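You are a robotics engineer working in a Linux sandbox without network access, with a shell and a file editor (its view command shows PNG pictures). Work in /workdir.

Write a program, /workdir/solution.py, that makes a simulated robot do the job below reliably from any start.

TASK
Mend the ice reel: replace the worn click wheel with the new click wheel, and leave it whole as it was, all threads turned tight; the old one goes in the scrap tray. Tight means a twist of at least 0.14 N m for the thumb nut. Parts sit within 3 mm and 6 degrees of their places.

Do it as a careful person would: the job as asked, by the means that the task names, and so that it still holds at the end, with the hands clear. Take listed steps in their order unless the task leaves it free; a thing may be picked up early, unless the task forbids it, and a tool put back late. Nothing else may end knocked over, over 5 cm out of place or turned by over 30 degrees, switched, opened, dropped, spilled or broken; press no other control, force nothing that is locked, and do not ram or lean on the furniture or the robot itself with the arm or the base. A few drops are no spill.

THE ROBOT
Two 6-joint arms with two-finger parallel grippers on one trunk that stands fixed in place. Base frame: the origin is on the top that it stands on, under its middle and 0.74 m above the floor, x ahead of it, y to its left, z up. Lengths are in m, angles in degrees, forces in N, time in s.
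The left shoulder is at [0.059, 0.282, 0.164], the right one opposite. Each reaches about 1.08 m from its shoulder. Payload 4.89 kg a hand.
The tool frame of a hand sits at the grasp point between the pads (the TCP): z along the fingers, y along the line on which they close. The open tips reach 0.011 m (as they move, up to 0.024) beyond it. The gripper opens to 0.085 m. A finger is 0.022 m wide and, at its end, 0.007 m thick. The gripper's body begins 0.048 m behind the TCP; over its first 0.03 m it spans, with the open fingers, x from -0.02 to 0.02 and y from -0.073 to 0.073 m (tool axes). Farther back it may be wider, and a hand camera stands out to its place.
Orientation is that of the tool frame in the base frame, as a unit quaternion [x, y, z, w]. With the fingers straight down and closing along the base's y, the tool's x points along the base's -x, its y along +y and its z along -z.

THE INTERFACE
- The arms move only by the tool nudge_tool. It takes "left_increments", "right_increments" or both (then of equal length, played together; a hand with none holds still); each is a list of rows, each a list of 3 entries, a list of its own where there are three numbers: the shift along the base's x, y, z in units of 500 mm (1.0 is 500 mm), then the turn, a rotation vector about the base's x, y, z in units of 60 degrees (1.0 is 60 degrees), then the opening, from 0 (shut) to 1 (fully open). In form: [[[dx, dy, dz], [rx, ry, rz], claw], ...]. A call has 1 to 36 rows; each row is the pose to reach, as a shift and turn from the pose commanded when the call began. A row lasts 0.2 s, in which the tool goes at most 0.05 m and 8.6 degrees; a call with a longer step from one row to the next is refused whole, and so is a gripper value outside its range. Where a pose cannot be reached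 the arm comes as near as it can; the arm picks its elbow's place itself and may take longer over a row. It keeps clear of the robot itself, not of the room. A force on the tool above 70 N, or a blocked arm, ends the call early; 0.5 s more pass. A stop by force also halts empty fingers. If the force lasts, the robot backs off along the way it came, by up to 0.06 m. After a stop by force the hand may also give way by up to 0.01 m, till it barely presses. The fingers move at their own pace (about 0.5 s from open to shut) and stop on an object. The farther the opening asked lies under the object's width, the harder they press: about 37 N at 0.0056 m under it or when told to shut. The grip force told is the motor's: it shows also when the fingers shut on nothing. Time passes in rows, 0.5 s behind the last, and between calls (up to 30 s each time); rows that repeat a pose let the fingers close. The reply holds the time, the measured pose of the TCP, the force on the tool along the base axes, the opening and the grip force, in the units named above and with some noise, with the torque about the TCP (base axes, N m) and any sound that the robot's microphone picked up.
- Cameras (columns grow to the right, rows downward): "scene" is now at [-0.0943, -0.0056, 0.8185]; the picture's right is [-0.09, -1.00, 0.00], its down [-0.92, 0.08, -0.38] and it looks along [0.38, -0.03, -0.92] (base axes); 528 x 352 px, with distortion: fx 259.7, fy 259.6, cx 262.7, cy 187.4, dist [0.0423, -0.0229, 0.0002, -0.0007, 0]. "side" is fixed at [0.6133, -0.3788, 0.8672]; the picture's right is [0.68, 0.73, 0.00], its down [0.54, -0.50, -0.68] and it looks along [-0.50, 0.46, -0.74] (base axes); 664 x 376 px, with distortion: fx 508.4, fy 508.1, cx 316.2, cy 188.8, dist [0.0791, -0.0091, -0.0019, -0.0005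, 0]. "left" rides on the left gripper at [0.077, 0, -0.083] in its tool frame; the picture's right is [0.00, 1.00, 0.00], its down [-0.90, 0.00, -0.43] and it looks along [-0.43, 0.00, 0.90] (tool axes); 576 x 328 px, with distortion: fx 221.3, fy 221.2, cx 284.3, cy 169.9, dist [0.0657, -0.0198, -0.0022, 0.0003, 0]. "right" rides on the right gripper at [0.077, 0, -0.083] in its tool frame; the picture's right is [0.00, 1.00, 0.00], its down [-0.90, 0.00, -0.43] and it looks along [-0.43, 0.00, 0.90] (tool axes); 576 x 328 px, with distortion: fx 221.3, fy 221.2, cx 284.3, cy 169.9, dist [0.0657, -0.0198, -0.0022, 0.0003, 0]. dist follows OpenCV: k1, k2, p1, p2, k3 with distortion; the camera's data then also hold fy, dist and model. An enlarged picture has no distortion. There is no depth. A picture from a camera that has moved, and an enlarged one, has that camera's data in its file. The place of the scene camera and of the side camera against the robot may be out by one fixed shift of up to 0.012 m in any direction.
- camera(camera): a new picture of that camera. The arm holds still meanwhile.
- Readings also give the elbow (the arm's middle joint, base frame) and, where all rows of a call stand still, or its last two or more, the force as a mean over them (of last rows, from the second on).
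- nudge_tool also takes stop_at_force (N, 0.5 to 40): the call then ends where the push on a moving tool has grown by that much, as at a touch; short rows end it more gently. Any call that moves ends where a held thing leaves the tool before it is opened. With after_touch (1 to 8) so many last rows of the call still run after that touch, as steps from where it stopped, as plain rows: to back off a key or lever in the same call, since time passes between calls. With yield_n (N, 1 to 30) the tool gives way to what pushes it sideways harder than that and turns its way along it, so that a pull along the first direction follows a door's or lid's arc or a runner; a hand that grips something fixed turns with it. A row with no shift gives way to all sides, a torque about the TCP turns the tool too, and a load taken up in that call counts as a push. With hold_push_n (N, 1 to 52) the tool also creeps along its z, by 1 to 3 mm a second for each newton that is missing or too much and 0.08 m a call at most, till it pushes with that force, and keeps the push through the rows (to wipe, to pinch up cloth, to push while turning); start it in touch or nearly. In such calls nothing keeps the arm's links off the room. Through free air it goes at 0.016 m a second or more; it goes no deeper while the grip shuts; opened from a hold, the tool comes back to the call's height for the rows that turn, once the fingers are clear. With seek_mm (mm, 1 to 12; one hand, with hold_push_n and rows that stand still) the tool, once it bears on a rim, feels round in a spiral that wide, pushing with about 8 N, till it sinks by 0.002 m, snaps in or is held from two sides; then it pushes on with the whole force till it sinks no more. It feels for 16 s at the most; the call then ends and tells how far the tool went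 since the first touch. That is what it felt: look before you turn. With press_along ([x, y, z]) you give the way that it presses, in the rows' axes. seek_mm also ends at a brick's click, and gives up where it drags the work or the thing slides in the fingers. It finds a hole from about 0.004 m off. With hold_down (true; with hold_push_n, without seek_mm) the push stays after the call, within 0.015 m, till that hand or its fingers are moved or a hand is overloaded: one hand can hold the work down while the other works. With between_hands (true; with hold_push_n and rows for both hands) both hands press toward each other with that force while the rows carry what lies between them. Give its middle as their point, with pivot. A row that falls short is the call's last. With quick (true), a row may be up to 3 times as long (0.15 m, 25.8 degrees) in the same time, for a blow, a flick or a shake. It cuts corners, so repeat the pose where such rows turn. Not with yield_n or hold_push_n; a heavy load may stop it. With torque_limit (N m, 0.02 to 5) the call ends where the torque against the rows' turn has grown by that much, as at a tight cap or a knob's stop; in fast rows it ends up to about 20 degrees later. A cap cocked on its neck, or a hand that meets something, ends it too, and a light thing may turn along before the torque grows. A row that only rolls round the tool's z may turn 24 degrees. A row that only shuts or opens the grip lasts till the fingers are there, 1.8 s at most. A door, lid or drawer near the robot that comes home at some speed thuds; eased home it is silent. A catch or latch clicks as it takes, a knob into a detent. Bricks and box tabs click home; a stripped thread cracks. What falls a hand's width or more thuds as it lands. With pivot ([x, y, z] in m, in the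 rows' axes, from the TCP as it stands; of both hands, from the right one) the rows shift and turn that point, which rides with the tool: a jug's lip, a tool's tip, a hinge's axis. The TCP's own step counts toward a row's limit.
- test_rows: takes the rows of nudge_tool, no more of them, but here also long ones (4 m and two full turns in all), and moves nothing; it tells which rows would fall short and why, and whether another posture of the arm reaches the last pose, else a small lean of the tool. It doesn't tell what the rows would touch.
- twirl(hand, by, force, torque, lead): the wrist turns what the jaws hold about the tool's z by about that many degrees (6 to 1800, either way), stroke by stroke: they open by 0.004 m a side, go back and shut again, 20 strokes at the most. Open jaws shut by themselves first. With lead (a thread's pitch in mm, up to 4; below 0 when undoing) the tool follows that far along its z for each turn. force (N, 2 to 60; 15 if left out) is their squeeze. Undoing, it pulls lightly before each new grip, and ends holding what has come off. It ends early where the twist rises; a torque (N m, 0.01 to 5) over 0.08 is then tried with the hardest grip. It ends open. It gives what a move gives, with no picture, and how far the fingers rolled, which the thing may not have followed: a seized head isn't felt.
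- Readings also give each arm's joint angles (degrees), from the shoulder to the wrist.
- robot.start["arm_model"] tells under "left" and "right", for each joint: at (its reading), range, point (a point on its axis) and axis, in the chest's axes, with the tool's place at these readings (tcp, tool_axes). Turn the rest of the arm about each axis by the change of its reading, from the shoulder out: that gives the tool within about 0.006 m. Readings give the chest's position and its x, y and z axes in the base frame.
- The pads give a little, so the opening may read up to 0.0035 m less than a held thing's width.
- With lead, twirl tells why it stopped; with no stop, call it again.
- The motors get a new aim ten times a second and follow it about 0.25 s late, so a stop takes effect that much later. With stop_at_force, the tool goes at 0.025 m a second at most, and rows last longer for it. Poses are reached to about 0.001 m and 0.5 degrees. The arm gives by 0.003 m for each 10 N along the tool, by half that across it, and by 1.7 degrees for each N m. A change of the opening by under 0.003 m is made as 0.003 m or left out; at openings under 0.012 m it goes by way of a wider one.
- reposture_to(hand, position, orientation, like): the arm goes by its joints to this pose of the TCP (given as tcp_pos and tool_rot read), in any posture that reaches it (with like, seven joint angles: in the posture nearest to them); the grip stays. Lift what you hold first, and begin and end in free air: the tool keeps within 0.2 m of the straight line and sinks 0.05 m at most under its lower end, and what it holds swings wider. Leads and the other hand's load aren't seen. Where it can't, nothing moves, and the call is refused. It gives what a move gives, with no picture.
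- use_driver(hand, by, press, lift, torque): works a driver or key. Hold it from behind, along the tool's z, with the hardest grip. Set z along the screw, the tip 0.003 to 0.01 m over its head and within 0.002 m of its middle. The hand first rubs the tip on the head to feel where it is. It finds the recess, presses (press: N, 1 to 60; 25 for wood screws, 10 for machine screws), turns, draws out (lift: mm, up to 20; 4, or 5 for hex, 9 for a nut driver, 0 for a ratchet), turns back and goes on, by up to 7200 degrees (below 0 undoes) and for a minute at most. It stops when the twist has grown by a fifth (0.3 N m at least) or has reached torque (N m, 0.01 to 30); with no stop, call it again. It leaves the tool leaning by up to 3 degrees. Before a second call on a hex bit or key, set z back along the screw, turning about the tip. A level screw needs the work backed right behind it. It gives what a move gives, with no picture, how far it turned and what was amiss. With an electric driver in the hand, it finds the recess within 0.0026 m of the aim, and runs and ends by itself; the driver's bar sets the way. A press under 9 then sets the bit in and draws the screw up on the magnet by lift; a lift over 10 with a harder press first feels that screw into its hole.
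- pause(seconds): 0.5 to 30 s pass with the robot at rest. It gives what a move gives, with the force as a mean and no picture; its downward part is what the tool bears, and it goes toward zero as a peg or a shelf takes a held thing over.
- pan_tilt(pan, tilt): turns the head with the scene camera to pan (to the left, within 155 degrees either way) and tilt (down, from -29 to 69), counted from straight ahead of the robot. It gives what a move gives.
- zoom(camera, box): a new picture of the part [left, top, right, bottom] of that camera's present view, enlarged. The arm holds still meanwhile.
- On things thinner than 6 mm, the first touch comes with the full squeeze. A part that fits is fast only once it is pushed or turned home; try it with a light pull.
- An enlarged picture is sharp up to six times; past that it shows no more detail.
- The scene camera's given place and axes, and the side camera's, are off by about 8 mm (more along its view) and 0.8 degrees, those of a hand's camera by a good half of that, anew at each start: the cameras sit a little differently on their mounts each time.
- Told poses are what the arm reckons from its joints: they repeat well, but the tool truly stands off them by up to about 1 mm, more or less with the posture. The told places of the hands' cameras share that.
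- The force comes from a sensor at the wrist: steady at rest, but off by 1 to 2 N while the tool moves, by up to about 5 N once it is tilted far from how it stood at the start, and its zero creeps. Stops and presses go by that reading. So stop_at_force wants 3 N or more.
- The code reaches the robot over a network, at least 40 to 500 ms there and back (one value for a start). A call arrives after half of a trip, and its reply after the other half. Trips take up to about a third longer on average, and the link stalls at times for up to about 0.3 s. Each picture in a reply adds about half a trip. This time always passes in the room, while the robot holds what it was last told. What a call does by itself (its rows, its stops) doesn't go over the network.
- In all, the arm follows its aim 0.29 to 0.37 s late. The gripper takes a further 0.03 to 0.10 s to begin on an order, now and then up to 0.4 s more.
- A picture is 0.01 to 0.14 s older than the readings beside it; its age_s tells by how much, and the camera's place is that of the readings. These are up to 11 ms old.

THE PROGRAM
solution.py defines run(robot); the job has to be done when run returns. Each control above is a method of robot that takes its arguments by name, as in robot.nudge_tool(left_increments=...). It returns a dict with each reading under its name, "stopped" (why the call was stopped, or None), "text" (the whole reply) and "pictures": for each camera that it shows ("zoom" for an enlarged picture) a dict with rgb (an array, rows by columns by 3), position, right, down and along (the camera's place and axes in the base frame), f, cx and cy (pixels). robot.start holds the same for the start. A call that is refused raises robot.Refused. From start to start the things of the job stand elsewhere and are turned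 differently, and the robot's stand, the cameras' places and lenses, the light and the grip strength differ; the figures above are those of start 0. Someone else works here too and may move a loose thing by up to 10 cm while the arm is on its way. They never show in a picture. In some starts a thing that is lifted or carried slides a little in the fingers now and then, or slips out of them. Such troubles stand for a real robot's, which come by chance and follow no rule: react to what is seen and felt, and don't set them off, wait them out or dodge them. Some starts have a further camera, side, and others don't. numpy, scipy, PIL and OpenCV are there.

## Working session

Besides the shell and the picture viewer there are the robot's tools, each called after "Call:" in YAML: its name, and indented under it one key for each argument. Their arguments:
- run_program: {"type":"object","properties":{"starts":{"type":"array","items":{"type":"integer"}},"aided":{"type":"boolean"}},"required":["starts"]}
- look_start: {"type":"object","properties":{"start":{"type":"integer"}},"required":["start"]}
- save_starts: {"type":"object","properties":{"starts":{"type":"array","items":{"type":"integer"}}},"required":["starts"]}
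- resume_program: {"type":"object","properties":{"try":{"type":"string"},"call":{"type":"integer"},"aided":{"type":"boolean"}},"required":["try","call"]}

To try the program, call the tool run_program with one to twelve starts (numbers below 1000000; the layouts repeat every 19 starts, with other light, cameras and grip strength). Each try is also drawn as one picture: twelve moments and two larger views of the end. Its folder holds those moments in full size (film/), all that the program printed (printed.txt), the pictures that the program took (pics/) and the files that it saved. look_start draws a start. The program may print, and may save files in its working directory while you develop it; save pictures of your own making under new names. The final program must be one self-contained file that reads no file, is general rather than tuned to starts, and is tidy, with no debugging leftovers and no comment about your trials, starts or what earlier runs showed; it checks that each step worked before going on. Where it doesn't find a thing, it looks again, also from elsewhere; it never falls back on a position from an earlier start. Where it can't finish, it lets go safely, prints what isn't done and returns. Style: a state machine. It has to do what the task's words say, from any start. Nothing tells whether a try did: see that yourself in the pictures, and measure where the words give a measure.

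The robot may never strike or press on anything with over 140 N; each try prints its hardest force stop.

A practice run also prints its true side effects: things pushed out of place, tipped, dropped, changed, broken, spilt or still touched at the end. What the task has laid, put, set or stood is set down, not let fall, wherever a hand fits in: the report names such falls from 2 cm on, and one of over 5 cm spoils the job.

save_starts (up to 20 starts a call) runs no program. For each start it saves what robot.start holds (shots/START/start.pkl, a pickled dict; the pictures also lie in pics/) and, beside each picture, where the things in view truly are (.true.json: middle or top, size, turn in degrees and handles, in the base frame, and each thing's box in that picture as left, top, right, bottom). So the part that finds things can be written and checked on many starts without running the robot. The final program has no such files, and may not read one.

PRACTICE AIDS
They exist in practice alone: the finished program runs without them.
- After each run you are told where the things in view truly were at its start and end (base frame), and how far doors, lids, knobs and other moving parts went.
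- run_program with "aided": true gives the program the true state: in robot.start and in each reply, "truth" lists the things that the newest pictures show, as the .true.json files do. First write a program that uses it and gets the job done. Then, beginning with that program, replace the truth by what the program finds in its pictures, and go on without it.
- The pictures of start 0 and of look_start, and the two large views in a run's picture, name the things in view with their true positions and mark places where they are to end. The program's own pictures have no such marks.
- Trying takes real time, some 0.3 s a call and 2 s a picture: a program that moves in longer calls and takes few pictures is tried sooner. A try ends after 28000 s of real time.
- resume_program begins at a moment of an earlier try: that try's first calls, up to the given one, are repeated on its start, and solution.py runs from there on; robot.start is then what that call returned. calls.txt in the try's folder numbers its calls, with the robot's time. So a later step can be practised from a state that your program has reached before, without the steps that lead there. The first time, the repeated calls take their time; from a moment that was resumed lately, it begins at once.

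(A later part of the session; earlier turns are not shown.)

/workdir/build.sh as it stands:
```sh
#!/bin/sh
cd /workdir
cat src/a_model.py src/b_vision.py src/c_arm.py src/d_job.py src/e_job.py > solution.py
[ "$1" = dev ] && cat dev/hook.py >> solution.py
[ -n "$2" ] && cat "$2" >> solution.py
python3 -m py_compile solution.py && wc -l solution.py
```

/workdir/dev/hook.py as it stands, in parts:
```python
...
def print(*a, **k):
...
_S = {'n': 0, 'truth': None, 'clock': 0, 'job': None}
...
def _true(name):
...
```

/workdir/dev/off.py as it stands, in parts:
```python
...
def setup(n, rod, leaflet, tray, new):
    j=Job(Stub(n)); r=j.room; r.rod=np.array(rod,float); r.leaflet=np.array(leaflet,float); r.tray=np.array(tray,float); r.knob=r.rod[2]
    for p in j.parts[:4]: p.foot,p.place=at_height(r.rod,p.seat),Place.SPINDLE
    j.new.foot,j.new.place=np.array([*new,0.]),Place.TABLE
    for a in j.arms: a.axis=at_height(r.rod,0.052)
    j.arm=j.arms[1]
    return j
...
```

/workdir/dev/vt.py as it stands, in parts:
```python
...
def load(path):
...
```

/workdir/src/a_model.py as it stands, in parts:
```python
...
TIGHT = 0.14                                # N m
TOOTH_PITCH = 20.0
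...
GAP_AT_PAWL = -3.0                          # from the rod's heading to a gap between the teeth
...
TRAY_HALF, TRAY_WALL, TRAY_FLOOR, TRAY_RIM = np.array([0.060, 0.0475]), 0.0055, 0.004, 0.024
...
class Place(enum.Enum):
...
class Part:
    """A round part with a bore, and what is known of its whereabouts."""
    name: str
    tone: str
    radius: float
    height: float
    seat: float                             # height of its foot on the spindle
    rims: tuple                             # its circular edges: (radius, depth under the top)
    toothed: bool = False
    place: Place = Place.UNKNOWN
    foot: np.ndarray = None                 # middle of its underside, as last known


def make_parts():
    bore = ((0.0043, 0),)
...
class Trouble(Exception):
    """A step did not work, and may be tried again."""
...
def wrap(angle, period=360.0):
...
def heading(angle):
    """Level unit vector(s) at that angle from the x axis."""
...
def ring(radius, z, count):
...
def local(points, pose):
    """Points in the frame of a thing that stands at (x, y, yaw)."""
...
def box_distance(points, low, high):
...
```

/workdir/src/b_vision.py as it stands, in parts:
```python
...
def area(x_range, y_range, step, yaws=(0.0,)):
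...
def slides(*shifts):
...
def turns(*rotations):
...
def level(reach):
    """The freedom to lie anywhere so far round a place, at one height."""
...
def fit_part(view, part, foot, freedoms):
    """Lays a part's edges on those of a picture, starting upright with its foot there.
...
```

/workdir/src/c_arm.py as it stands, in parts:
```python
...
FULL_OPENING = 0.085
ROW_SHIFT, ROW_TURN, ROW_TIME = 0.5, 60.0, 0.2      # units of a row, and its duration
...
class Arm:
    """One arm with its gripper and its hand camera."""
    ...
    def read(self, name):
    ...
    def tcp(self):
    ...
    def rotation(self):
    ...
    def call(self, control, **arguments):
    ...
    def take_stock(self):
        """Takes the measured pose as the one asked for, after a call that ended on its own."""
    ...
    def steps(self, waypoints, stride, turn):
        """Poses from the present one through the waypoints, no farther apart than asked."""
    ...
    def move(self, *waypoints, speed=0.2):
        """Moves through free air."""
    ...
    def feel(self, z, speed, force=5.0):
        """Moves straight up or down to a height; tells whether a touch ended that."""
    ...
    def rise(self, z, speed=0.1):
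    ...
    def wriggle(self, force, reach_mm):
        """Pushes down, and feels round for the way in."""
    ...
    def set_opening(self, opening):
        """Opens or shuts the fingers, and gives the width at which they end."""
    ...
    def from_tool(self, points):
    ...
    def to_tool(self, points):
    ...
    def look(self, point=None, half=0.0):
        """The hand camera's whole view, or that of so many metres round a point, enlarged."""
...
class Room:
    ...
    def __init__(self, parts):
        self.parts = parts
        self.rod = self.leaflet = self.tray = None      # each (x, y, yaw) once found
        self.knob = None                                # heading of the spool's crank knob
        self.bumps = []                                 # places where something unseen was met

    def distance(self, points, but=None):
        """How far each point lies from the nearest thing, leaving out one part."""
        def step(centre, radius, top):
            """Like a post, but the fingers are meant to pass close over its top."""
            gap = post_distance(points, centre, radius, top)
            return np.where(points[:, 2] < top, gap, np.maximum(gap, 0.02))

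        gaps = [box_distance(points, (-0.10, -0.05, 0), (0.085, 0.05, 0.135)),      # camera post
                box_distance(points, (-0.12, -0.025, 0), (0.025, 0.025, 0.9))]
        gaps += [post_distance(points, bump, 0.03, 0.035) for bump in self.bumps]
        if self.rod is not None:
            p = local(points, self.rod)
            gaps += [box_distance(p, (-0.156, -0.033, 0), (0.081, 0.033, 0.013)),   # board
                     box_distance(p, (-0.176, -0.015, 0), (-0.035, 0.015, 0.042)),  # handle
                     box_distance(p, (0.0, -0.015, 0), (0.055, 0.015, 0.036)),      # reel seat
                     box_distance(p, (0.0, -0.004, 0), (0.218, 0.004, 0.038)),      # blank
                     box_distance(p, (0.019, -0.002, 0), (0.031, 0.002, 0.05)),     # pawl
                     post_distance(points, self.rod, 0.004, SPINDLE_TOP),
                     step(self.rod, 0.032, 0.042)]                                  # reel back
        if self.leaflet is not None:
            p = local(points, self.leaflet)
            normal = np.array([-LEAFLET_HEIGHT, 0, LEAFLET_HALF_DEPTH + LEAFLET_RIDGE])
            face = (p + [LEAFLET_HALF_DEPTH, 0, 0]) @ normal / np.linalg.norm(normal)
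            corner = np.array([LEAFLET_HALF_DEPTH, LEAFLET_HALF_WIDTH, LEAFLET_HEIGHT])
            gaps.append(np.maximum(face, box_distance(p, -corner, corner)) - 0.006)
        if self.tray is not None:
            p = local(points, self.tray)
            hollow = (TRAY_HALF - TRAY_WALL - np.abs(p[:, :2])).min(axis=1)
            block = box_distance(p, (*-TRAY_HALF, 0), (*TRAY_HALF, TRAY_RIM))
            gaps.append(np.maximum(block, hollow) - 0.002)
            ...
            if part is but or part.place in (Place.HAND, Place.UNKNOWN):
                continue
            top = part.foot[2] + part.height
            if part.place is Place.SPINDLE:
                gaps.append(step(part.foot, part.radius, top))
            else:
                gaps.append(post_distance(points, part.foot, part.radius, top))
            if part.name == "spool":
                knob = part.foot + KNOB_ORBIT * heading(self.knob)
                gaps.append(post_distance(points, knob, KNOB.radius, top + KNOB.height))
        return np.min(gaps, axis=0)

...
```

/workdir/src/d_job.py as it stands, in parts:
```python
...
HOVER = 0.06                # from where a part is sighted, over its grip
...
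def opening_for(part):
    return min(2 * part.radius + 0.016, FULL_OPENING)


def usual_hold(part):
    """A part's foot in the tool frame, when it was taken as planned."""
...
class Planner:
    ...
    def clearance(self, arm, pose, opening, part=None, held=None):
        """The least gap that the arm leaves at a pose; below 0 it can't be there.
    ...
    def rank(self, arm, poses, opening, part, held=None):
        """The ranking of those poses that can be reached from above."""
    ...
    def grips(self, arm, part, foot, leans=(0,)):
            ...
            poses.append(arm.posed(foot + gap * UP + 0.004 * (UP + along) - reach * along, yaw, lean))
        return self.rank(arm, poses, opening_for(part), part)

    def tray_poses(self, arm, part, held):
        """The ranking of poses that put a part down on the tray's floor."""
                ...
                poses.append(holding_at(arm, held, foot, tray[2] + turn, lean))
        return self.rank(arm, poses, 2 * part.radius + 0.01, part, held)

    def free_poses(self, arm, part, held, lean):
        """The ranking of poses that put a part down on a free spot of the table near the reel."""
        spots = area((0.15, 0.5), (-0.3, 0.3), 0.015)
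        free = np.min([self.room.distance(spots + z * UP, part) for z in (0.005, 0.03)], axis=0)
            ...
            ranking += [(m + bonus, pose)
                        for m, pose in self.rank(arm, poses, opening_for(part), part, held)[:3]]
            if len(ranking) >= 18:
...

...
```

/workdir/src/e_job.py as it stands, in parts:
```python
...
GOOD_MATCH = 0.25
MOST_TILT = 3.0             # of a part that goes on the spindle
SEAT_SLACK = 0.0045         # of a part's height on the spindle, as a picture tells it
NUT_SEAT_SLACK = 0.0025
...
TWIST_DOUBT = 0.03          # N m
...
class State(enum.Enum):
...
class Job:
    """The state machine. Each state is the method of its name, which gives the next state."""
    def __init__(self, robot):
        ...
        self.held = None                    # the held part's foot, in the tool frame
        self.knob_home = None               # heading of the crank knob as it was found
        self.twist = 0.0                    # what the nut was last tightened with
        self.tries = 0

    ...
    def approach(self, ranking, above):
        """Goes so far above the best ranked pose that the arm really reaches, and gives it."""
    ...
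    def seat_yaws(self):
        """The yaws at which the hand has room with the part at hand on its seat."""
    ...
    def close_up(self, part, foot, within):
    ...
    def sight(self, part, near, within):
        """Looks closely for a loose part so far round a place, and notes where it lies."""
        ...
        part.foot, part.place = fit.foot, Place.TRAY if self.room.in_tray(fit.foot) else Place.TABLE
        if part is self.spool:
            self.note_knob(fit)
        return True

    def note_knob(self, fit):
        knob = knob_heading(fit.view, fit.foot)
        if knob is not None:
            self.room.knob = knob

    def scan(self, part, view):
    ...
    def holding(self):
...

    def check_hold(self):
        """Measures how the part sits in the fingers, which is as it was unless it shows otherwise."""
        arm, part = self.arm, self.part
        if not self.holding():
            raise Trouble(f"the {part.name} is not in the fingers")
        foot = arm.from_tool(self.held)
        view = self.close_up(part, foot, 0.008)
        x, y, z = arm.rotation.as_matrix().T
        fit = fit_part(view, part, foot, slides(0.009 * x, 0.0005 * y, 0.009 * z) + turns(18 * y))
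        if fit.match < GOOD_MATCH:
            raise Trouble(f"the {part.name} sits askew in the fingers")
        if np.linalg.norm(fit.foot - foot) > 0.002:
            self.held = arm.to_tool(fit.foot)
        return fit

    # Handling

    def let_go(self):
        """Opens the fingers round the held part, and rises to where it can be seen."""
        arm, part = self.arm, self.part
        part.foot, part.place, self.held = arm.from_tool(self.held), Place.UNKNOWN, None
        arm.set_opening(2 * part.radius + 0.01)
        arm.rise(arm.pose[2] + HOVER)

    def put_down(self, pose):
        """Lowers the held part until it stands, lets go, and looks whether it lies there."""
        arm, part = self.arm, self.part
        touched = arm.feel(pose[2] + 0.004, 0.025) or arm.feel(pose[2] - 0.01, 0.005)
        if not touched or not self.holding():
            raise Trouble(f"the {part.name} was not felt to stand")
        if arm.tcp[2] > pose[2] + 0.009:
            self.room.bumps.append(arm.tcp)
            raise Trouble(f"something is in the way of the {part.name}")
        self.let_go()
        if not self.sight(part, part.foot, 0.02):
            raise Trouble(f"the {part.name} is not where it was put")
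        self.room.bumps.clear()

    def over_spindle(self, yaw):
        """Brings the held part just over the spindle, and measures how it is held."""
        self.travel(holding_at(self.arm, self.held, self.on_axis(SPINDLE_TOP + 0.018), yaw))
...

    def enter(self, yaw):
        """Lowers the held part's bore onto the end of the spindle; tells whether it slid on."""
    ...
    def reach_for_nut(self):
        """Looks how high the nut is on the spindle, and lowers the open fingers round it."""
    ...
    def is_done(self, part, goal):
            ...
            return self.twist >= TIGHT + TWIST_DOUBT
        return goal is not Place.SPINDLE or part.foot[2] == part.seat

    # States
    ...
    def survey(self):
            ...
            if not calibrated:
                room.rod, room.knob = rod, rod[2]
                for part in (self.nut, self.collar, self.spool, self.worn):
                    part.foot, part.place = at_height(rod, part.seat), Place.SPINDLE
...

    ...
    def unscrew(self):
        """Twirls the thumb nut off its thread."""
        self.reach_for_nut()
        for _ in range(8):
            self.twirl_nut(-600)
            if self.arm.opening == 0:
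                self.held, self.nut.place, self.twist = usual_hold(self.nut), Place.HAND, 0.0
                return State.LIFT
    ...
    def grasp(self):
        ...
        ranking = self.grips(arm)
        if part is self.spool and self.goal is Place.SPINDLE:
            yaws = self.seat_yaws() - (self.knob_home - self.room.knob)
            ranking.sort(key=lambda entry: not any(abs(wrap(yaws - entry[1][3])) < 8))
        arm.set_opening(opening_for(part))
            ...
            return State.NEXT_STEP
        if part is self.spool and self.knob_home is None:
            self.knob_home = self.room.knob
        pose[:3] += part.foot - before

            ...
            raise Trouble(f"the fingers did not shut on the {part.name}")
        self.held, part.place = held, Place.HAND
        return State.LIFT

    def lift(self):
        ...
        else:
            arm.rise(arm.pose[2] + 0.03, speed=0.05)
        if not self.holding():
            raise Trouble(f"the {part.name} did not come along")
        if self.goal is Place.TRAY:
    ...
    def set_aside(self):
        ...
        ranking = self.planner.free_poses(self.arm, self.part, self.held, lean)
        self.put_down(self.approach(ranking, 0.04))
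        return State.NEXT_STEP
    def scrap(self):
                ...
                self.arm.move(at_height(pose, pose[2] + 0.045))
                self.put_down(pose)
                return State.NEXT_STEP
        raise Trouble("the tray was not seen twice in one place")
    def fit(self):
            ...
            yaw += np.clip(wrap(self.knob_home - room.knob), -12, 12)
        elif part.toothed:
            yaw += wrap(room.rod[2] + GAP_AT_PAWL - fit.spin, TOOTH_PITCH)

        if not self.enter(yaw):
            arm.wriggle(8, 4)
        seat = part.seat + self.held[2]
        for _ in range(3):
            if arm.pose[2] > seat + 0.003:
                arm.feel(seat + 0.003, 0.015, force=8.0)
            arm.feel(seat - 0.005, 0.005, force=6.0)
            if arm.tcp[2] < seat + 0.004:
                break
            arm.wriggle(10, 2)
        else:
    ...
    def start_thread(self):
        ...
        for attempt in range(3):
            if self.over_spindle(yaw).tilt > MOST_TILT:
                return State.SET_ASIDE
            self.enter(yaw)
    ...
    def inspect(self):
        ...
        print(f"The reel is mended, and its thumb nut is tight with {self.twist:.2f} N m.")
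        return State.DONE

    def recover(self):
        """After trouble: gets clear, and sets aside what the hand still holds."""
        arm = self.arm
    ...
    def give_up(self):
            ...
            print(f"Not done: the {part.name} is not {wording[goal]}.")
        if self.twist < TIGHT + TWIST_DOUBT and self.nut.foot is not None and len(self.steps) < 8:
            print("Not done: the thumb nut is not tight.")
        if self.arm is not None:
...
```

```bash
cd /workdir && python3 - <<'EOF'
def sub(p, pairs):
    s=open(p).read()
    for a,b in pairs:
        if isinstance(a,tuple):
            i=s.index(a[0]); k=s.index(a[1],i); s=s[:i]+b+s[k:]
        else:
            assert s.count(a)==1,(a,s.count(a)); s=s.replace(a,b)
    open(p,'w').write(s)

sub('src/a_model.py',[("""    foot: np.ndarray = None                 # middle of its underside, as last known
""","""    foot: np.ndarray = None                 # middle of its underside, as last known
    spin: float = 0.0                       # its heading; the spool's is that of its crank knob
    home_spin: float = None                 # ... before it was first taken off the spindle
""")])

sub('src/c_arm.py',[
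("""        self.knob = None                                # heading of the spool's crank knob
""",""),
("""    def distance(self, points, but=None):
        \"\"\"How far each point lies from the nearest thing, leaving out one part.\"\"\"
""","""    def blank_distance(self, points):
        return box_distance(local(points, self.rod), (0.0, -0.004, 0), (0.220, 0.004, 0.038))

    def distance(self, points, but=None, under_blank=False):
        \"\"\"How far each point lies from the nearest thing, leaving out one part.\"\"\"
"""),
("""                     box_distance(p, (0.0, -0.004, 0), (0.218, 0.004, 0.038)),      # blank
""",""),
("""                     step(self.rod, 0.032, 0.042)]                                  # reel back
""","""                     step(self.rod, 0.032, 0.042)]                                  # reel back
            if not under_blank:
                gaps.append(self.blank_distance(points))
"""),
("heading(self.knob)","heading(part.spin)"),
])

sub('src/d_job.py',[
("    return min(2 * part.radius + 0.016, FULL_OPENING)","    return 2 * part.radius + 0.011"),
("""        return self.rank(arm, poses, opening_for(part), part)

    def tray_poses""","""        ranking = self.rank(arm, poses, opening_for(part), part)
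        return [(merit, pose) for merit, pose in ranking
                if self.way_out(arm, pose, part, foot) is not None]

    def way_out(self, arm, pose, part, foot):
        \"\"\"The least level shift that brings a part gripped so from under the blank, or None.\"\"\"
        rim = foot + ring(part.radius, 0.003, 36)
        if foot[2] > TRAY_RIM or self.room.blank_distance(rim).min() > 0.003:
            return np.zeros(3)
        tightest = min(self.room.distance(rim, part, under_blank=True).min(), 0.002) - 0.0005
        ways = heading(self.room.rod[2] + np.arange(0, 360, 30))
        for length in np.arange(0.005, 0.18, 0.005):
            ways = [way for way in ways
                    if self.room.distance(rim + length * way, part, under_blank=True).min() > tightest
                    and self.clearance(arm, pose + [*length * way, 0, 0], 2 * part.radius, part) > 0]
            for way in ways:
                if self.room.blank_distance(rim + length * way).min() > 0.005:
                    return length * way
        return None

    def tray_poses"""),
("self.rank(arm, poses, 2 * part.radius + 0.01, part, held)","self.rank(arm, poses, opening_for(part), part, held)"),
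("area((0.15, 0.5), (-0.3, 0.3), 0.015)","area((0.2, 0.5), (-0.3, 0.3), 0.015)"),
])

sub('src/e_job.py',[
("""        self.knob_home = None               # heading of the crank knob as it was found
""","""        self.grip_yaw = 0.0                 # the hand's yaw when it took that part
"""),
("""        if knob is not None:
            self.room.knob = knob
""","""        if knob is not None:
            self.spool.spin = knob
"""),
(("    def check_hold(self):","    def over_spindle("),'''    def check_hold(self):
        """Measures how the part sits in the fingers. Gives that fit, or None if it is not level."""
        arm, part = self.arm, self.part
        if not self.holding():
            raise Trouble(f"the {part.name} is not in the fingers")
        foot = arm.from_tool(self.held)
        view = self.close_up(part, foot, 0.01)
        x, y, z = arm.rotation.as_matrix().T
        fit = fit_part(view, part, foot, slides(0.01 * x, 0.0005 * y, 0.013 * z) + turns(20 * y))
        if fit.match < GOOD_MATCH or fit.tilt > MOST_TILT:
            return None
        if np.linalg.norm(fit.foot - foot) > LEAST_SLIDE:
            self.held = arm.to_tool(fit.foot)
        return fit

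    # Handling

    def let_go(self):
        """Opens the fingers round the held part, and rises to where it can be seen."""
        arm, part = self.arm, self.part
        part.foot, part.place, self.held = arm.from_tool(self.held), Place.UNKNOWN, None
        part.spin += arm.pose[3] - self.grip_yaw
        arm.set_opening(opening_for(part))
        arm.rise(arm.pose[2] + HOVER)

    def put_down(self, pose, floor):
        """Lowers the held part until it stands, lets go, and looks whether it lies there."""
        arm, part = self.arm, self.part
        touched = arm.feel(pose[2] + 0.004, 0.025) or arm.feel(pose[2] - 0.015, 0.005)
        if not touched or not self.holding():
            raise Trouble(f"the {part.name} was not felt to stand")
        early = arm.tcp[2] - pose[2]
        if early > 0.03 or (early > 0.007 and self.check_hold()
                            and arm.from_tool(self.held)[2] > floor + 0.007):
            self.room.bumps.append(arm.tcp)
            raise Trouble(f"something is in the way of the {part.name}")
        self.let_go()
        if not self.sight(part, part.foot, 0.02):
            raise Trouble(f"the {part.name} is not where it was put")
        self.room.bumps.clear()

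'''),
("MOST_TILT = 3.0             # of a part that goes on the spindle\n","MOST_TILT = 3.5             # of a part that goes on the spindle\nMOST_SPIN = 4.0             # of the spool, against how it was found\nLEAST_SLIDE = 0.002         # in the fingers, that a picture tells for sure\n"),
("""        return goal is not Place.SPINDLE or part.foot[2] == part.seat
""","""        if goal is Place.SPINDLE and part is self.spool and self.tries < 3:
            return part.foot[2] == part.seat and abs(wrap(part.spin - part.home_spin)) < MOST_SPIN
        return goal is not Place.SPINDLE or part.foot[2] == part.seat
"""),
("                room.rod, room.knob = rod, rod[2]\n","                room.rod, self.spool.spin = rod, rod[2]\n"),
("""        if part is self.spool and self.goal is Place.SPINDLE:
            yaws = self.seat_yaws() - (self.knob_home - self.room.knob)
""","""        if part in (self.spool, self.collar) and self.goal is Place.SPINDLE:
            yaws = self.seat_yaws() + part.spin - part.home_spin
"""),
("""        if part is self.spool and self.knob_home is None:
            self.knob_home = self.room.knob
""","""        if part.home_spin is None:
            part.home_spin = part.spin
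"""),
("        self.held, part.place = held, Place.HAND\n","        self.held, self.grip_yaw, part.place = held, pose[3], Place.HAND\n"),
("""        else:
            arm.rise(arm.pose[2] + 0.03, speed=0.05)
""","""        else:
            shift = self.planner.way_out(arm, arm.pose, part, part.foot)
            if shift is not None and shift.any():
                arm.rise(arm.pose[2] + 0.002)
                arm.move(arm.pose + [*shift, 0, 0], speed=0.03)
            if arm.feel(arm.pose[2] + 0.04, 0.025, force=8.0):
                raise Trouble(f"the {part.name} is caught under something")
"""),
("self.put_down(self.approach(ranking, 0.04))","self.put_down(self.approach(ranking, 0.04), 0.0)"),
("                self.put_down(pose)\n","                self.put_down(pose, TRAY_FLOOR)\n"),
(("        if part is self.spool:\n            misses = wrap(","        if not self.enter(yaw):\n            arm.wriggle(8, 4)"),'''        if part.toothed:
            misses = wrap(yaws - room.rod[2], 180)
        else:
            misses = wrap(yaws - (self.grip_yaw + part.home_spin - part.spin))
        best = np.argmin(np.abs(misses) + 0.01 * np.arange(len(yaws)))
        yaw = yaws[best] - (0 if part.toothed else np.clip(misses[best], -10, 10))
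        fit = self.over_spindle(yaw)
        if fit is None:
            return State.SET_ASIDE
        if part.toothed:
            yaw += wrap(room.rod[2] + GAP_AT_PAWL - fit.spin, TOOTH_PITCH)

'''),
("            if self.over_spindle(yaw).tilt > MOST_TILT:\n","            if self.over_spindle(yaw) is None:\n"),
("""        if self.twist < TIGHT + TWIST_DOUBT and self.nut.foot is not None and len(self.steps) < 8:
""","""        if self.nut.place is not Place.UNKNOWN and self.steps and self.twist < TIGHT + TWIST_DOUBT:
""") if False else ("        return State.DONE\n\n\ndef run","        return State.DONE\n\n\ndef run"),
])
EOF
grep -n "knob_home\|room.knob" src/*.py dev/*.py; sed -i 's/; r.knob=r.rod\[2\]//' dev/off.py; ./build.sh dev
```

```text
1667 solution.py
```

```bash
cd /workdir && cat > dev/sub.py <<'EOF'
def sub(p, pairs):
    s=open(p).read()
    for a,b in pairs:
        if isinstance(a,tuple):
            i=s.index(a[0]); k=s.index(a[1],i); s=s[:i]+b+s[k:]
        else:
            assert s.count(a)==1,(a,s.count(a)); s=s.replace(a,b)
    open(p,'w').write(s)
EOF
python3 - <<'EOF'
exec(open('/workdir/dev/sub.py').read())
sub('src/e_job.py',[
("""            if arm.feel(arm.pose[2] + 0.04, 0.025, force=8.0):
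                raise Trouble(f"the {part.name} is caught under something")
""","""            low = arm.pose[2]
            if arm.feel(low + 0.04, 0.025, force=8.0) and self.holding():
                arm.feel(low - 0.005, 0.01)
                self.let_go()
                raise Trouble(f"the {part.name} is caught under something")
"""),
("        self.twist = 0.0                    # what the nut was last tightened with\n","        self.twist = np.inf                 # what the nut was last tightened with\n"),
("""        self.reach_for_nut()
        for _ in range(8):""","""        self.reach_for_nut()
        self.twist = 0.0
        for _ in range(8):"""),
("self.held, self.nut.place, self.twist = usual_hold(self.nut), Place.HAND, 0.0","self.held, self.nut.place = usual_hold(self.nut), Place.HAND"),
("        if self.twist < TIGHT + TWIST_DOUBT and self.nut.foot is not None and len(self.steps) < 8:\n","        if self.twist < TIGHT + TWIST_DOUBT:\n"),
])
EOF
cat > dev/chaos.py <<'EOF'
# practice only: let the held part fall somewhere on its way
_ji = Job.__init__
def _init(self, robot):
    _ji(self, robot); _S['job'] = self
    _S['rng'] = np.random.default_rng(int(robot.start['pictures']['scene']['rgb'].sum()) % 2**31); _S['drops'] = 0
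Job.__init__ = _init
_mv = Arm.move
def _move(self, *waypoints, speed=0.2):
    job, rng = _S['job'], _S['rng']
    poses = self.steps(waypoints, speed * ROW_TIME, 8.0)
    if job.held is not None and len(waypoints) >= 3 and len(poses) > 4 and _S['drops'] < CHAOS_MAX and rng.random() < CHAOS_P and job.holding():
        k = int(rng.integers(1, min(len(poses), 18) - 1)); poses = poses[:k + 2]
        rows = self.rows(poses); key = list(rows)[0]
        for r in rows[key][k:]: r[2] = min(1.0, (self.width + 0.02) / FULL_OPENING)
        self.call('nudge_tool', **rows); self.take_stock(); self.set_opening(0.0)
        _S['drops'] += 1
        self.look()
        print(f'CHAOS {job.part.name} from {poses[k][:3]} rod-local {local(poses[k][:3], job.room.rod)[:2]} true {_true(job.part.name)}')
        raise Trouble('dropped')
    return _mv(self, *waypoints, speed=speed)
Arm.move = _move
CHAOS_MAX, CHAOS_P = 5, 0.45
EOF
./build.sh dev dev/chaos.py
```

```text
1693 solution.py
```

Call:
run_program:
  starts: [1143,1160,1161,1163,1165,1167,1169,1171,1173,1175]
  aided: true

```text
start 1143: the program ran to its end; ended at 565 s after 201 calls; force stops 0; side effects: none; picture: runs/016_start1143/film.png
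truly, at the start (base frame, m): new click wheel middle [0.261, -0.237, 0.005], turned 33.0 degrees; reel spool middle [0.33, -0.03, 0.069], turned -90.0 degrees; drag collar middle [0.33, -0.03, 0.079], turned -90.0 degrees; thumb nut middle [0.33, -0.03, 0.093], turned -90.0 degrees; scrap tray top [0.32, -0.37, 0.004], turned -90.0 degrees; reel leaflet middle [0.595, -0.143, 0.133], turned -84.0 degrees; scrap tray middle [0.32, -0.37, 0.012], turned -90.0 degrees
truly, at the end (base frame, m): new click wheel middle [0.303, -0.132, 0.005], turned 15.0 degrees; reel spool middle [0.455, 0.15, 0.017], turned -75.0 degrees; drag collar middle [0.233, 0.05, 0.005], turned -50.0 degrees; thumb nut middle [0.215, -0.03, 0.008], turned -107.0 degrees; worn click wheel middle [0.318, -0.37, 0.009], turned -46.0 degrees; scrap tray top [0.32, -0.37, 0.004], turned -90.0 degrees; reel leaflet middle [0.595, -0.143, 0.133], turned -84.0 degrees
CHAOS drag collar from [0.2151 0.0599 0.15  ] rod-local [-0.0886 -0.1155] true ([0.233, 0.05, 0.005], -50.0, 0
set_aside: dropped
CHAOS new click wheel from [ 0.2608 -0.2371  0.15  ] rod-local [ 0.208  -0.0671] true ([0.262, -0.238, 0.005],
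fit: dropped
CHAOS new click wheel from [ 0.307  -0.0996  0.15  ] rod-local [ 0.0701 -0.0222] true ([0.303, -0.132, 0.005],
grasp: the place is out of reach
Not done: the new click wheel is not fitted to the reel.
Not done: the spool is not fitted to the reel.

start 1160: the program ran to its end; ended at 999 s after 360 calls; force stops 0; side effects: reel click worn was dropped, not set down; picture: runs/016_start1160/film.png
truly, at the start (base frame, m): new click wheel middle [0.354, -0.392, 0.005], turned -69.0 degrees; reel spool middle [0.23, -0.08, 0.069], turned -90.0 degrees; drag collar middle [0.23, -0.08, 0.079], turned -90.0 degrees; thumb nut middle [0.23, -0.08, 0.093], turned -90.0 degrees; scrap tray top [0.241, -0.23, 0.004], turned 37.0 degrees; reel leaflet middle [0.551, -0.191, 0.133], turned -89.0 degrees; scrap tray middle [0.241, -0.23, 0.012], turned 37.0 degrees
truly, at the end (base frame, m): new click wheel middle [0.23, -0.08, 0.047], turned -170.0 degrees; reel spool middle [0.23, -0.08, 0.069], turned -90.0 degrees; drag collar middle [0.23, -0.08, 0.079], turned -91.0 degrees; thumb nut middle [0.23, -0.08, 0.093], turned -15.0 degrees; worn click wheel middle [0.263, -0.226, 0.009], turned -69.0 degrees; scrap tray top [0.241, -0.23, 0.004], turned 37.0 degrees; lake window right casement middle [0.82, 0.281, 0.648], turned to 0.0 degrees (shut 0.0, open 60.0)
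truly, parts that move: lake window right casement turns from 0 (shut) to 60 (open) degrees: 0 at the start, 0 to 0 on the way, 0 at the end
CHAOS spool from [0.3175 0.0867 0.15  ] rod-local [-0.1672  0.0866] true ([0.304, 0.057, 0.017], -66.0, 0)
set_aside: dropped
CHAOS worn click wheel from [ 0.2545 -0.19    0.1588] rod-local [0.1098 0.0248] true ([0.263, -0.226, 0.009], 
scrap: dropped
CHAOS new click wheel from [ 0.2577 -0.1489  0.15  ] rod-local [0.0686 0.0278] true ([0.267, -0.176, 0.029], -
fit: dropped
CHAOS new click wheel from [ 0.3591 -0.1614  0.15  ] rod-local [0.0807 0.1293] true ([0.36, -0.165, 0.005], -1
CHAOS new click wheel from [ 0.2689 -0.1054  0.15  ] rod-local [0.0251 0.0389] true ([0.299, -0.133, 0.005], -

start 1161: the program ran to its end; ended at 1309 s after 405 calls; force stops 0; side effects: reel click worn was dropped, not set down; picture: runs/016_start1161/film.png
truly, at the start (base frame, m): new click wheel middle [0.304, 0.008, 0.005], turned 97.0 degrees; reel spool middle [0.23, 0.02, 0.069], turned -90.0 degrees; drag collar middle [0.23, 0.02, 0.079], turned -90.0 degrees; thumb nut middle [0.23, 0.02, 0.093], turned -90.0 degrees; scrap tray top [0.22, -0.32, 0.004], turned -90.0 degrees; reel leaflet middle [0.487, 0.073, 0.133], turned -81.0 degrees; tackle window right casement middle [0.819, -0.469, 0.648], turned to 0.0 degrees (shut 0.0, open 60.0); lake window left casement middle [0.819, -0.031, 0.648], turned to 0.0 degrees (shut 0.0, open 60.0)
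truly, at the end (base frame, m): new click wheel middle [0.23, 0.02, 0.047], turned -31.0 degrees; reel spool middle [0.383, -0.23, 0.012], turned 17.0 degrees; drag collar middle [0.339, -0.021, 0.005], turned 134.0 degrees; thumb nut middle [0.343, -0.101, 0.008], turned 119.0 degrees; worn click wheel middle [0.2, -0.286, 0.009], turned -109.0 degrees; scrap tray top [0.219, -0.322, 0.004], turned -90.0 degrees; scrap tray middle [0.219, -0.322, 0.012], turned -90.0 degrees; reel leaflet middle [0.487, 0.073, 0.133], turned -81.0 degrees
truly, parts that move: tackle window right casement turns from 0 (shut) to 60 (open) degrees: 0 at the start, 0 to 0 on the way, 0 at the end; lake window left casement turns from 0 (shut) to 60 (open) degrees: 0 at the start, 0 to 0 on the way, 0 at the end; lake window right casement turns from 0 (shut) to 60 (open) degrees: 0 at the start, 0 to 0 on the way, 0 at the end
CHAOS thumb nut from [ 0.2948 -0.0388  0.15  ] rod-local [0.0589 0.0651] true ([0.339, -0.103, 0.008], 114.0, 
set_aside: dropped
CHAOS drag collar from [ 0.3    -0.1232  0.15  ] rod-local [0.1434 0.0704] true ([0.3, -0.065, 0.005], 28.0, 1
CHAOS spool from [ 0.3239 -0.1333  0.15  ] rod-local [0.1534 0.0943] true ([0.31, -0.108, 0.027], -74.0, 22)
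CHAOS worn click wheel from [ 0.2207 -0.3259  0.1586] rod-local [ 0.3462 -0.0085] true ([0.201, -0.285, 0.009]
scrap: dropped
CHAOS spool from [ 0.2677 -0.0413  0.15  ] rod-local [0.0615 0.0379] true ([0.265, -0.232, 0.012], -32.0, 166)
fit: the spool sticks on the spindle

start 1163: the program ran to its end; ended at 850 s after 421 calls; force stops 0; side effects: none; picture: runs/016_start1163/film.png
truly, at the start (base frame, m): new click wheel middle [0.302, -0.257, 0.005], turned 125.0 degrees; reel spool middle [0.23, 0.02, 0.069], turned -90.0 degrees; drag collar middle [0.23, 0.02, 0.079], turned -90.0 degrees; thumb nut middle [0.23, 0.02, 0.093], turned -90.0 degrees; scrap tray top [0.345, -0.039, 0.004], turned 100.0 degrees; reel leaflet middle [0.545, 0.045, 0.133], turned -88.0 degrees; scrap tray middle [0.345, -0.039, 0.012], turned 100.0 degrees
truly, at the end (base frame, m): new click wheel middle [0.23, 0.02, 0.047], turned 90.0 degrees; reel spool middle [0.23, 0.02, 0.069], turned -89.0 degrees; drag collar middle [0.23, 0.02, 0.079], turned 174.0 degrees; thumb nut middle [0.277, 0.033, 0.008], turned -142.0 degrees; worn click wheel middle [0.346, -0.055, 0.009], turned -100.0 degrees; scrap tray top [0.345, -0.039, 0.004], turned 100.0 degrees; reel leaflet middle [0.545, 0.045, 0.133], turned -88.0 degrees; scrap tray middle [0.345, -0.039, 0.012], turned 100.0 degrees
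CHAOS drag collar from [0.2433 0.0417 0.15  ] rod-local [-0.0219  0.013 ] true ([0.322, 0.062, 0.005], -170.0,
set_aside: dropped
CHAOS thumb nut from [0.2417 0.0292 0.15  ] rod-local [-0.0094  0.0115] true ([0.315, 0.045, 0.008], -180.0, 0
start_thread: dropped
CHAOS thumb nut from [0.2698 0.0317 0.15  ] rod-local [-0.012   0.0395] true ([0.277, 0.033, 0.008], -142.0, 0
grasp: the place is out of reach
Not done: the thumb nut is not fitted to the reel.
Not done: the thumb nut is not tight.

start 1165: the program ran to its end; ended at 1301 s after 432 calls; force stops 0; side effects: none; picture: runs/016_start1165/film.png
truly, at the start (base frame, m): new click wheel middle [0.401, -0.008, 0.005], turned -94.0 degrees; reel spool middle [0.33, 0.02, 0.069], turned -90.0 degrees; drag collar middle [0.33, 0.02, 0.079], turned -90.0 degrees; thumb nut middle [0.33, 0.02, 0.093], turned -90.0 degrees; scrap tray top [0.388, -0.134, 0.004], turned -173.0 degrees; reel leaflet middle [0.608, 0.013, 0.133], turned -87.0 degrees; scrap tray middle [0.388, -0.134, 0.012], turned -173.0 degrees
truly, at the end (base frame, m): new click wheel middle [0.33, 0.02, 0.047], turned -140.0 degrees; reel spool middle [0.33, 0.019, 0.069], turned -80.0 degrees; drag collar middle [0.33, 0.02, 0.079], turned 45.0 degrees; thumb nut middle [0.33, 0.02, 0.093], turned -18.0 degrees; worn click wheel middle [0.402, -0.132, 0.009], turned -97.0 degrees; scrap tray top [0.388, -0.134, 0.004], turned -173.0 degrees; reel leaflet middle [0.609, 0.013, 0.133], turned -87.0 degrees
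scrap: the tray was not seen twice in one place
CHAOS worn click wheel from [ 0.3124 -0.0154  0.1537] rod-local [ 0.0352 -0.0183] true ([0.398, -0.058, 0.005]
set_aside: dropped
CHAOS new click wheel from [0.3607 0.0086 0.15  ] rod-local [0.0118 0.0303] true ([0.478, -0.116, 0.005], -2.0
fit: dropped
CHAOS new click wheel from [ 0.447  -0.0868  0.15  ] rod-local [0.1081 0.1156] true ([0.488, -0.09, 0.005], -1
fit: the drag collar sticks on the spindle
CHAOS drag collar from [0.2626 0.0331 0.15  ] rod-local [-0.0137 -0.0675] true ([0.268, 0.058, 0.005], 32.0, 0

start 1167: the program ran to its end; ended at 862 s after 296 calls; force stops 0; side effects: none; picture: runs/016_start1167/film.png
truly, at the start (base frame, m): new click wheel middle [0.372, -0.174, 0.005], turned -23.0 degrees; reel spool middle [0.28, 0.02, 0.069], turned -90.0 degrees; drag collar middle [0.28, 0.02, 0.079], turned -90.0 degrees; thumb nut middle [0.28, 0.02, 0.093], turned -90.0 degrees; scrap tray top [0.27, -0.32, 0.004], turned -90.0 degrees; reel leaflet middle [0.541, 0.049, 0.133], turned -98.0 degrees; scrap tray middle [0.27, -0.32, 0.012], turned -90.0 degrees; lake window left casement middle [0.869, -0.031, 0.648], turned to 0.0 degrees (shut 0.0, open 60.0)
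truly, at the end (base frame, m): new click wheel middle [0.372, -0.174, 0.005], turned -23.0 degrees; reel spool middle [0.28, 0.02, 0.069], turned -90.0 degrees; drag collar middle [-0.001, -0.068, 0.013], turned 167.0 degrees; thumb nut middle [0.38, 0.12, 0.008], turned -67.0 degrees; scrap tray top [0.27, -0.32, 0.004], turned -90.0 degrees; reel leaflet middle [0.541, 0.049, 0.133], turned -98.0 degrees; scrap tray middle [0.27, -0.32, 0.012], turned -90.0 degrees
truly, parts that move: lake window left casement turns from 0 (shut) to 60 (open) degrees: 0 at the start, 0 to 0 on the way, 0 at the end; tackle window right casement turns from 0 (shut) to 60 (open) degrees: 0 at the start, 0 to 0 on the way, 0 at the end
CHAOS drag collar from [ 0.2399 -0.0424  0.15  ] rod-local [ 0.0625 -0.0399] true ([-0.001, -0.068, 0.013], 16
set_aside: dropped
locate: the drag collar was not found
Not done: the drag collar is not taken off the reel.
Not done: the spool is not taken off the reel.
Not done: the worn click wheel is not put in the scrap tray.
Not done: the new click wheel is not fitted to the reel.
Not done: the spool is not fitted to the reel.

start 1169: the program ran to its end; ended at 1124 s after 690 calls; force stops 0; side effects: reel click worn was dropped, not set down; picture: runs/016_start1169/film.png
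truly, at the start (base frame, m): new click wheel middle [0.468, -0.088, 0.005], turned -36.0 degrees; reel spool middle [0.33, -0.08, 0.069], turned -90.0 degrees; drag collar middle [0.33, -0.08, 0.079], turned -90.0 degrees; thumb nut middle [0.33, -0.08, 0.093], turned -90.0 degrees; scrap tray top [0.397, -0.256, 0.004], turned -35.0 degrees; reel leaflet middle [0.626, -0.153, 0.133], turned -88.0 degrees; scrap tray middle [0.397, -0.256, 0.012], turned -35.0 degrees
truly, at the end (base frame, m): new click wheel middle [0.33, -0.08, 0.047], turned -89.0 degrees; reel spool middle [0.33, -0.08, 0.069], turned -91.0 degrees; drag collar middle [0.33, -0.08, 0.079], turned -88.0 degrees; thumb nut middle [0.01, -0.29, 0.008], turned 7.0 degrees; worn click wheel middle [0.365, -0.255, 0.009], turned -144.0 degrees; scrap tray top [0.397, -0.256, 0.004], turned -35.0 degrees; scrap tray middle [0.397, -0.256, 0.012], turned -35.0 degrees; reel leaflet middle [0.626, -0.153, 0.133], turned -88.0 degrees
CHAOS thumb nut from [ 0.2914 -0.0789  0.15  ] rod-local [-0.0027 -0.0386] true None
set_aside: dropped
CHAOS drag collar from [ 0.2149 -0.0298  0.1217] rod-local [-0.0526 -0.1146] true None
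CHAOS spool from [0.2    0.0749 0.1204] rod-local [-0.1575 -0.1283] true None
CHAOS worn click wheel from [ 0.388  -0.2588  0.1579] rod-local [0.1783 0.056 ] true None
scrap: dropped
CHAOS thumb nut from [ 0.2913 -0.0922  0.15  ] rod-local [ 0.0107 -0.0389] true ([0.01, -0.29, 0.008], 7.0, 0)
start_thread: dropped

start 1171: the program ran to its end; ended at 903 s after 275 calls; force stops 0; side effects: none; picture: runs/016_start1171/film.png
truly, at the start (base frame, m): new click wheel middle [0.425, -0.028, 0.005], turned 109.0 degrees; reel spool middle [0.33, -0.03, 0.069], turned -90.0 degrees; drag collar middle [0.33, -0.03, 0.079], turned -90.0 degrees; thumb nut middle [0.33, -0.03, 0.093], turned -90.0 degrees; scrap tray top [0.422, -0.222, 0.004], turned -32.0 degrees; reel leaflet middle [0.664, -0.044, 0.133], turned -89.0 degrees; scrap tray middle [0.422, -0.222, 0.012], turned -32.0 degrees
truly, at the end (base frame, m): new click wheel middle [0.33, -0.03, 0.047], turned 70.0 degrees; reel spool middle [0.33, -0.03, 0.069], turned -89.0 degrees; drag collar middle [0.33, -0.03, 0.079], turned 125.0 degrees; thumb nut middle [0.33, -0.03, 0.093], turned -53.0 degrees; worn click wheel middle [0.405, -0.213, 0.009], turned -100.0 degrees; scrap tray top [0.422, -0.222, 0.004], turned -32.0 degrees; reel leaflet middle [0.664, -0.044, 0.133], turned -89.0 degrees
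CHAOS thumb nut from [ 0.3068 -0.0264  0.15  ] rod-local [-0.0033 -0.0237] true ([0.268, -0.03, 0.008], 109.0,
set_aside: dropped
CHAOS drag collar from [ 0.2153 -0.1055  0.0933] rod-local [ 0.0767 -0.1145] true ([0.198, -0.122, 0.005], 154
grasp: the fingers did not shut on the drag collar
The reel is mended, and its thumb nut is tight with 0.21 N m.

start 1173: the program ran to its end; ended at 1180 s after 455 calls; force stops 0; side effects: none; picture: runs/016_start1173/film.png
truly, at the start (base frame, m): new click wheel middle [0.347, 0.002, 0.005], turned 149.0 degrees; reel spool middle [0.28, 0.02, 0.069], turned -90.0 degrees; drag collar middle [0.28, 0.02, 0.079], turned -90.0 degrees; thumb nut middle [0.28, 0.02, 0.093], turned -90.0 degrees; scrap tray top [0.27, -0.32, 0.004], turned -90.0 degrees; reel leaflet middle [0.534, 0.002, 0.133], turned -96.0 degrees; scrap tray middle [0.27, -0.32, 0.012], turned -90.0 degrees
truly, at the end (base frame, m): new click wheel middle [0.28, 0.02, 0.047], turned 10.0 degrees; reel spool middle [0.336, 0.149, 0.029], turned -177.0 degrees; drag collar middle [0.38, 0.184, 0.005], turned 43.0 degrees; thumb nut middle [0.383, -0.07, 0.008], turned -62.0 degrees; worn click wheel middle [0.269, -0.333, 0.009], turned -113.0 degrees; scrap tray top [0.27, -0.32, 0.004], turned -90.0 degrees; reel leaflet middle [0.535, 0.002, 0.133], turned -96.0 degrees
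CHAOS thumb nut from [ 0.3164 -0.0531  0.15  ] rod-local [0.0732 0.0371] true ([0.383, -0.07, 0.008], -62.0, 0
set_aside: dropped
grasp: the fingers did not shut on the new click wheel
CHAOS new click wheel from [0.3332 0.0265 0.15  ] rod-local [-0.0066  0.0532] true ([0.334, 0.032, 0.005], 89.
fit: dropped
CHAOS spool from [0.3223 0.1213 0.15  ] rod-local [-0.1014  0.0414] true ([0.341, 0.14, 0.025], -82.0, 18)
CHAOS spool from [0.291  0.0463 0.15  ] rod-local [-0.026   0.0108] true ([0.336, 0.149, 0.029], -177.0, 90)
locate: the spool was not found

start 1175: the program ran to its end; ended at 982 s after 521 calls; force stops 0; side effects: reel click worn was dropped, not set down; picture: runs/016_start1175/film.png
truly, at the start (base frame, m): new click wheel middle [0.324, 0.04, 0.005], turned -19.0 degrees; reel spool middle [0.23, 0.02, 0.069], turned -90.0 degrees; drag collar middle [0.23, 0.02, 0.079], turned -90.0 degrees; thumb nut middle [0.23, 0.02, 0.093], turned -90.0 degrees; scrap tray top [0.22, -0.32, 0.004], turned -90.0 degrees; reel leaflet middle [0.474, 0.135, 0.133], turned -92.0 degrees; scrap tray middle [0.22, -0.32, 0.012], turned -90.0 degrees
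truly, at the end (base frame, m): new click wheel middle [0.324, 0.04, 0.005], turned -19.0 degrees; reel spool middle [0.391, -0.115, 0.017], turned -89.0 degrees; drag collar middle [0.416, -0.173, 0.005], turned -107.0 degrees; thumb nut middle [0.304, -0.12, 0.008], turned -97.0 degrees; worn click wheel middle [-0.025, -0.177, 0.005], turned -157.0 degrees; scrap tray top [0.22, -0.32, 0.004], turned -90.0 degrees; reel leaflet middle [0.474, 0.135, 0.133], turned -92.0 degrees; scrap tray middle [0.22, -0.32, 0.012], turned -90.0 degrees
truly, parts that move: lake window left casement turns from 0 (shut) to 60 (open) degrees: 0 at the start, 0 to 0 on the way, 0 at the end
CHAOS spool from [ 0.2818 -0.0852  0.15  ] rod-local [0.1046 0.0513] true ([0.391, -0.115, 0.017], -89.0, 0)
set_aside: dropped
CHAOS worn click wheel from [ 0.224  -0.2165  0.1556] rod-local [ 0.236  -0.0062] true ([-0.025, -0.177, 0.005
scrap: dropped
locate: the worn click wheel was not found
Not done: the worn click wheel is not put in the scrap tray.
Not done: the new click wheel is not fitted to the reel.
Not done: the spool is not fitted to the reel.
```

```bash
cd /workdir; c() { cut -c1-190 | sed 's/nudge_tool //'; }; grep -B12 "not seen twice" runs/016_start1165/dev.txt | c | grep -E "find_tray|approach"; grep -B14 "collar sticks" runs/016_start1165/dev.txt | c | grep -v has_tone; python3 - <<EOF
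import pickle
o=[]
for e in pickle.load(open('/workdir/runs/016_start1165/log.pkl','rb')):
    if e['fn']=='pic':
        for t in e['truth']:
            if t['name']=='reel spool' and (not o or o[-1][2]!=t['yaw']): o.append((e['n'],e['state'],t['yaw']))
print(o)
EOF
grep -h "^CHAOS" runs/016_*/dev.txt | sed -E 's/.*true//' | awk -F'[ ,)]+' '{print $(NF-1)}' | sort -n | uniq -c | tr '\n' ';'
```

```text
    approach left [  0.4011  -0.1327   0.0284 -35.5      0.    ] of 231 merit 0.0054
    find_tray #27 [  0.432  -0.144 153.   ] true ([0.388, -0.134, 0.004], -173.0, None)
    approach left [  0.4189  -0.1375   0.0284 -49.5      0.    ] of 291 merit 0.0055
    find_tray #28 [ 0.388  -0.1335  8.    ] true ([0.388, -0.134, 0.004], -173.0, None)
    approach left [  0.4031  -0.1316   0.0284 -37.       0.    ] of 246 merit 0.0054
    find_tray #29 [  0.4225  -0.155  137.5   ] true ([0.388, -0.134, 0.004], -173.0, None)
    approach left [  0.4338  -0.1654   0.0284 -42.5      0.    ] of 300 merit 0.0055
    find_tray #30 [ 0.3875 -0.134   7.    ] true ([0.388, -0.134, 0.004], -173.0, None)
== 793.5 fit drag collar [right] real 775
    fit_part #57 drag collar mid [0.3307 0.0204 0.1164] tilt 1.0 spin 0.0 m 0.48 true ([0.33, 0.02, 0.117], -91.0, 0)
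    hold mm [-0.2 -0.  25.1] -> [-0.2 -0.  25.1] w 0.0268
      808.5 {'stop_at_force': 10.0} p [0.3299, 0.0197, 0.1179] F [-1.3, -0.7, 0.1] Tz 0.03 w 0.0268 : stopped in row 11 (right hand): touch
      811.5 {'hold_push_n': 8, 'seek_mm': 4} p [0.3298, 0.0204, 0.1079] F [-0.3, -0.9, 1.0] Tz 0.0 w 0.0268 : the right tool went since the first touch: [-0.0004, 0.0006, -0.0101]
      813.0 {'stop_at_force': 8.0} p [0.3297, 0.0204, 0.1078] F [-0.3, -0.6, 0.4] Tz 0.01 w 0.0268 : stopped in row 2 (right hand): touch
      814.9 {'stop_at_force': 6.0} p [0.3296, 0.0204, 0.1078] F [-0.4, -0.8, 0.4] Tz 0.01 w 0.0268 : stopped in row 5 (right hand): touch
      820.2 {'hold_push_n': 10, 'seek_mm': 2} p [0.3292, 0.0203, 0.1078] F [-0.5, -0.9, 0.0] Tz 0.01 w 0.0268 : the right tool went since the first touch: [-0.0005, 0.0001, -0.000
      821.7 {'stop_at_force': 8.0} p [0.3293, 0.0202, 0.1075] F [-0.1, -0.7, 0.4] Tz 0.01 w 0.0268 : stopped in row 2 (right hand): touch
      823.5 {'stop_at_force': 6.0} p [0.3294, 0.0201, 0.1073] F [-0.9, -0.5, 0.4] Tz 0.01 w 0.0268 : stopped in row 5 (right hand): touch
      838.2 {'hold_push_n': 10, 'seek_mm': 2} p [0.3294, 0.0209, 0.1032] F [-0.3, -1.1, 0.2] Tz 0.01 w 0.0268 : the right tool went since the first touch: [0.0, 0.0007, -0.0038] |
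      839.4 {'stop_at_force': 8.0} p [0.3297, 0.0202, 0.1039] F [0.4, -1.9, 3.0] Tz 0.01 w 0.0268 : 
      840.9 {'stop_at_force': 6.0} p [0.3296, 0.0201, 0.104] F [-0.3, -1.4, 0.6] Tz 0.01 w 0.0268 : stopped in row 3 (right hand): touch
      858.5 {'hold_push_n': 10, 'seek_mm': 2} p [0.3294, 0.0209, 0.1034] F [2.7, -5.1, 8.0] Tz 0.0 w 0.0268 : the right tool went since the first touch: [-0.0002, 0.0005, -0.0005]
fit: the drag collar sticks on the spindle
[(1, 'survey', -90.0), (25, 'set_aside', -45.0), (54, 'fit', -90.0), (58, 'locate', -80.0)]
      4 ;     23 0;      1 18;      1 22;      2 90;      1 166;      3 180;
```

```bash
cd /workdir && python3 dev/pp.py /tmp/a.png 2 1.0 016_start1165:27,28,57,58; grep -A3 "collar sticks" runs/016_start1165/dev.txt | cut -c1-200; grep -B8 "793.5 fit drag" runs/016_start1165/dev.txt | grep approach
```

```text
fit: the drag collar sticks on the spindle
== 858.5 recover drag collar [right] real 881
      861.9 nudge_tool {'stop_at_force': 25.0} p [0.3271, 0.0214, 0.1466] F [-0.1, -0.1, -0.7] Tz -0.01 w 0.0268 : 
== 867.1 locate drag collar [right] real 890
    approach right [ 0.2299 -0.0754  0.0251 45.      0.    ] of 151 merit 0.0180
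```

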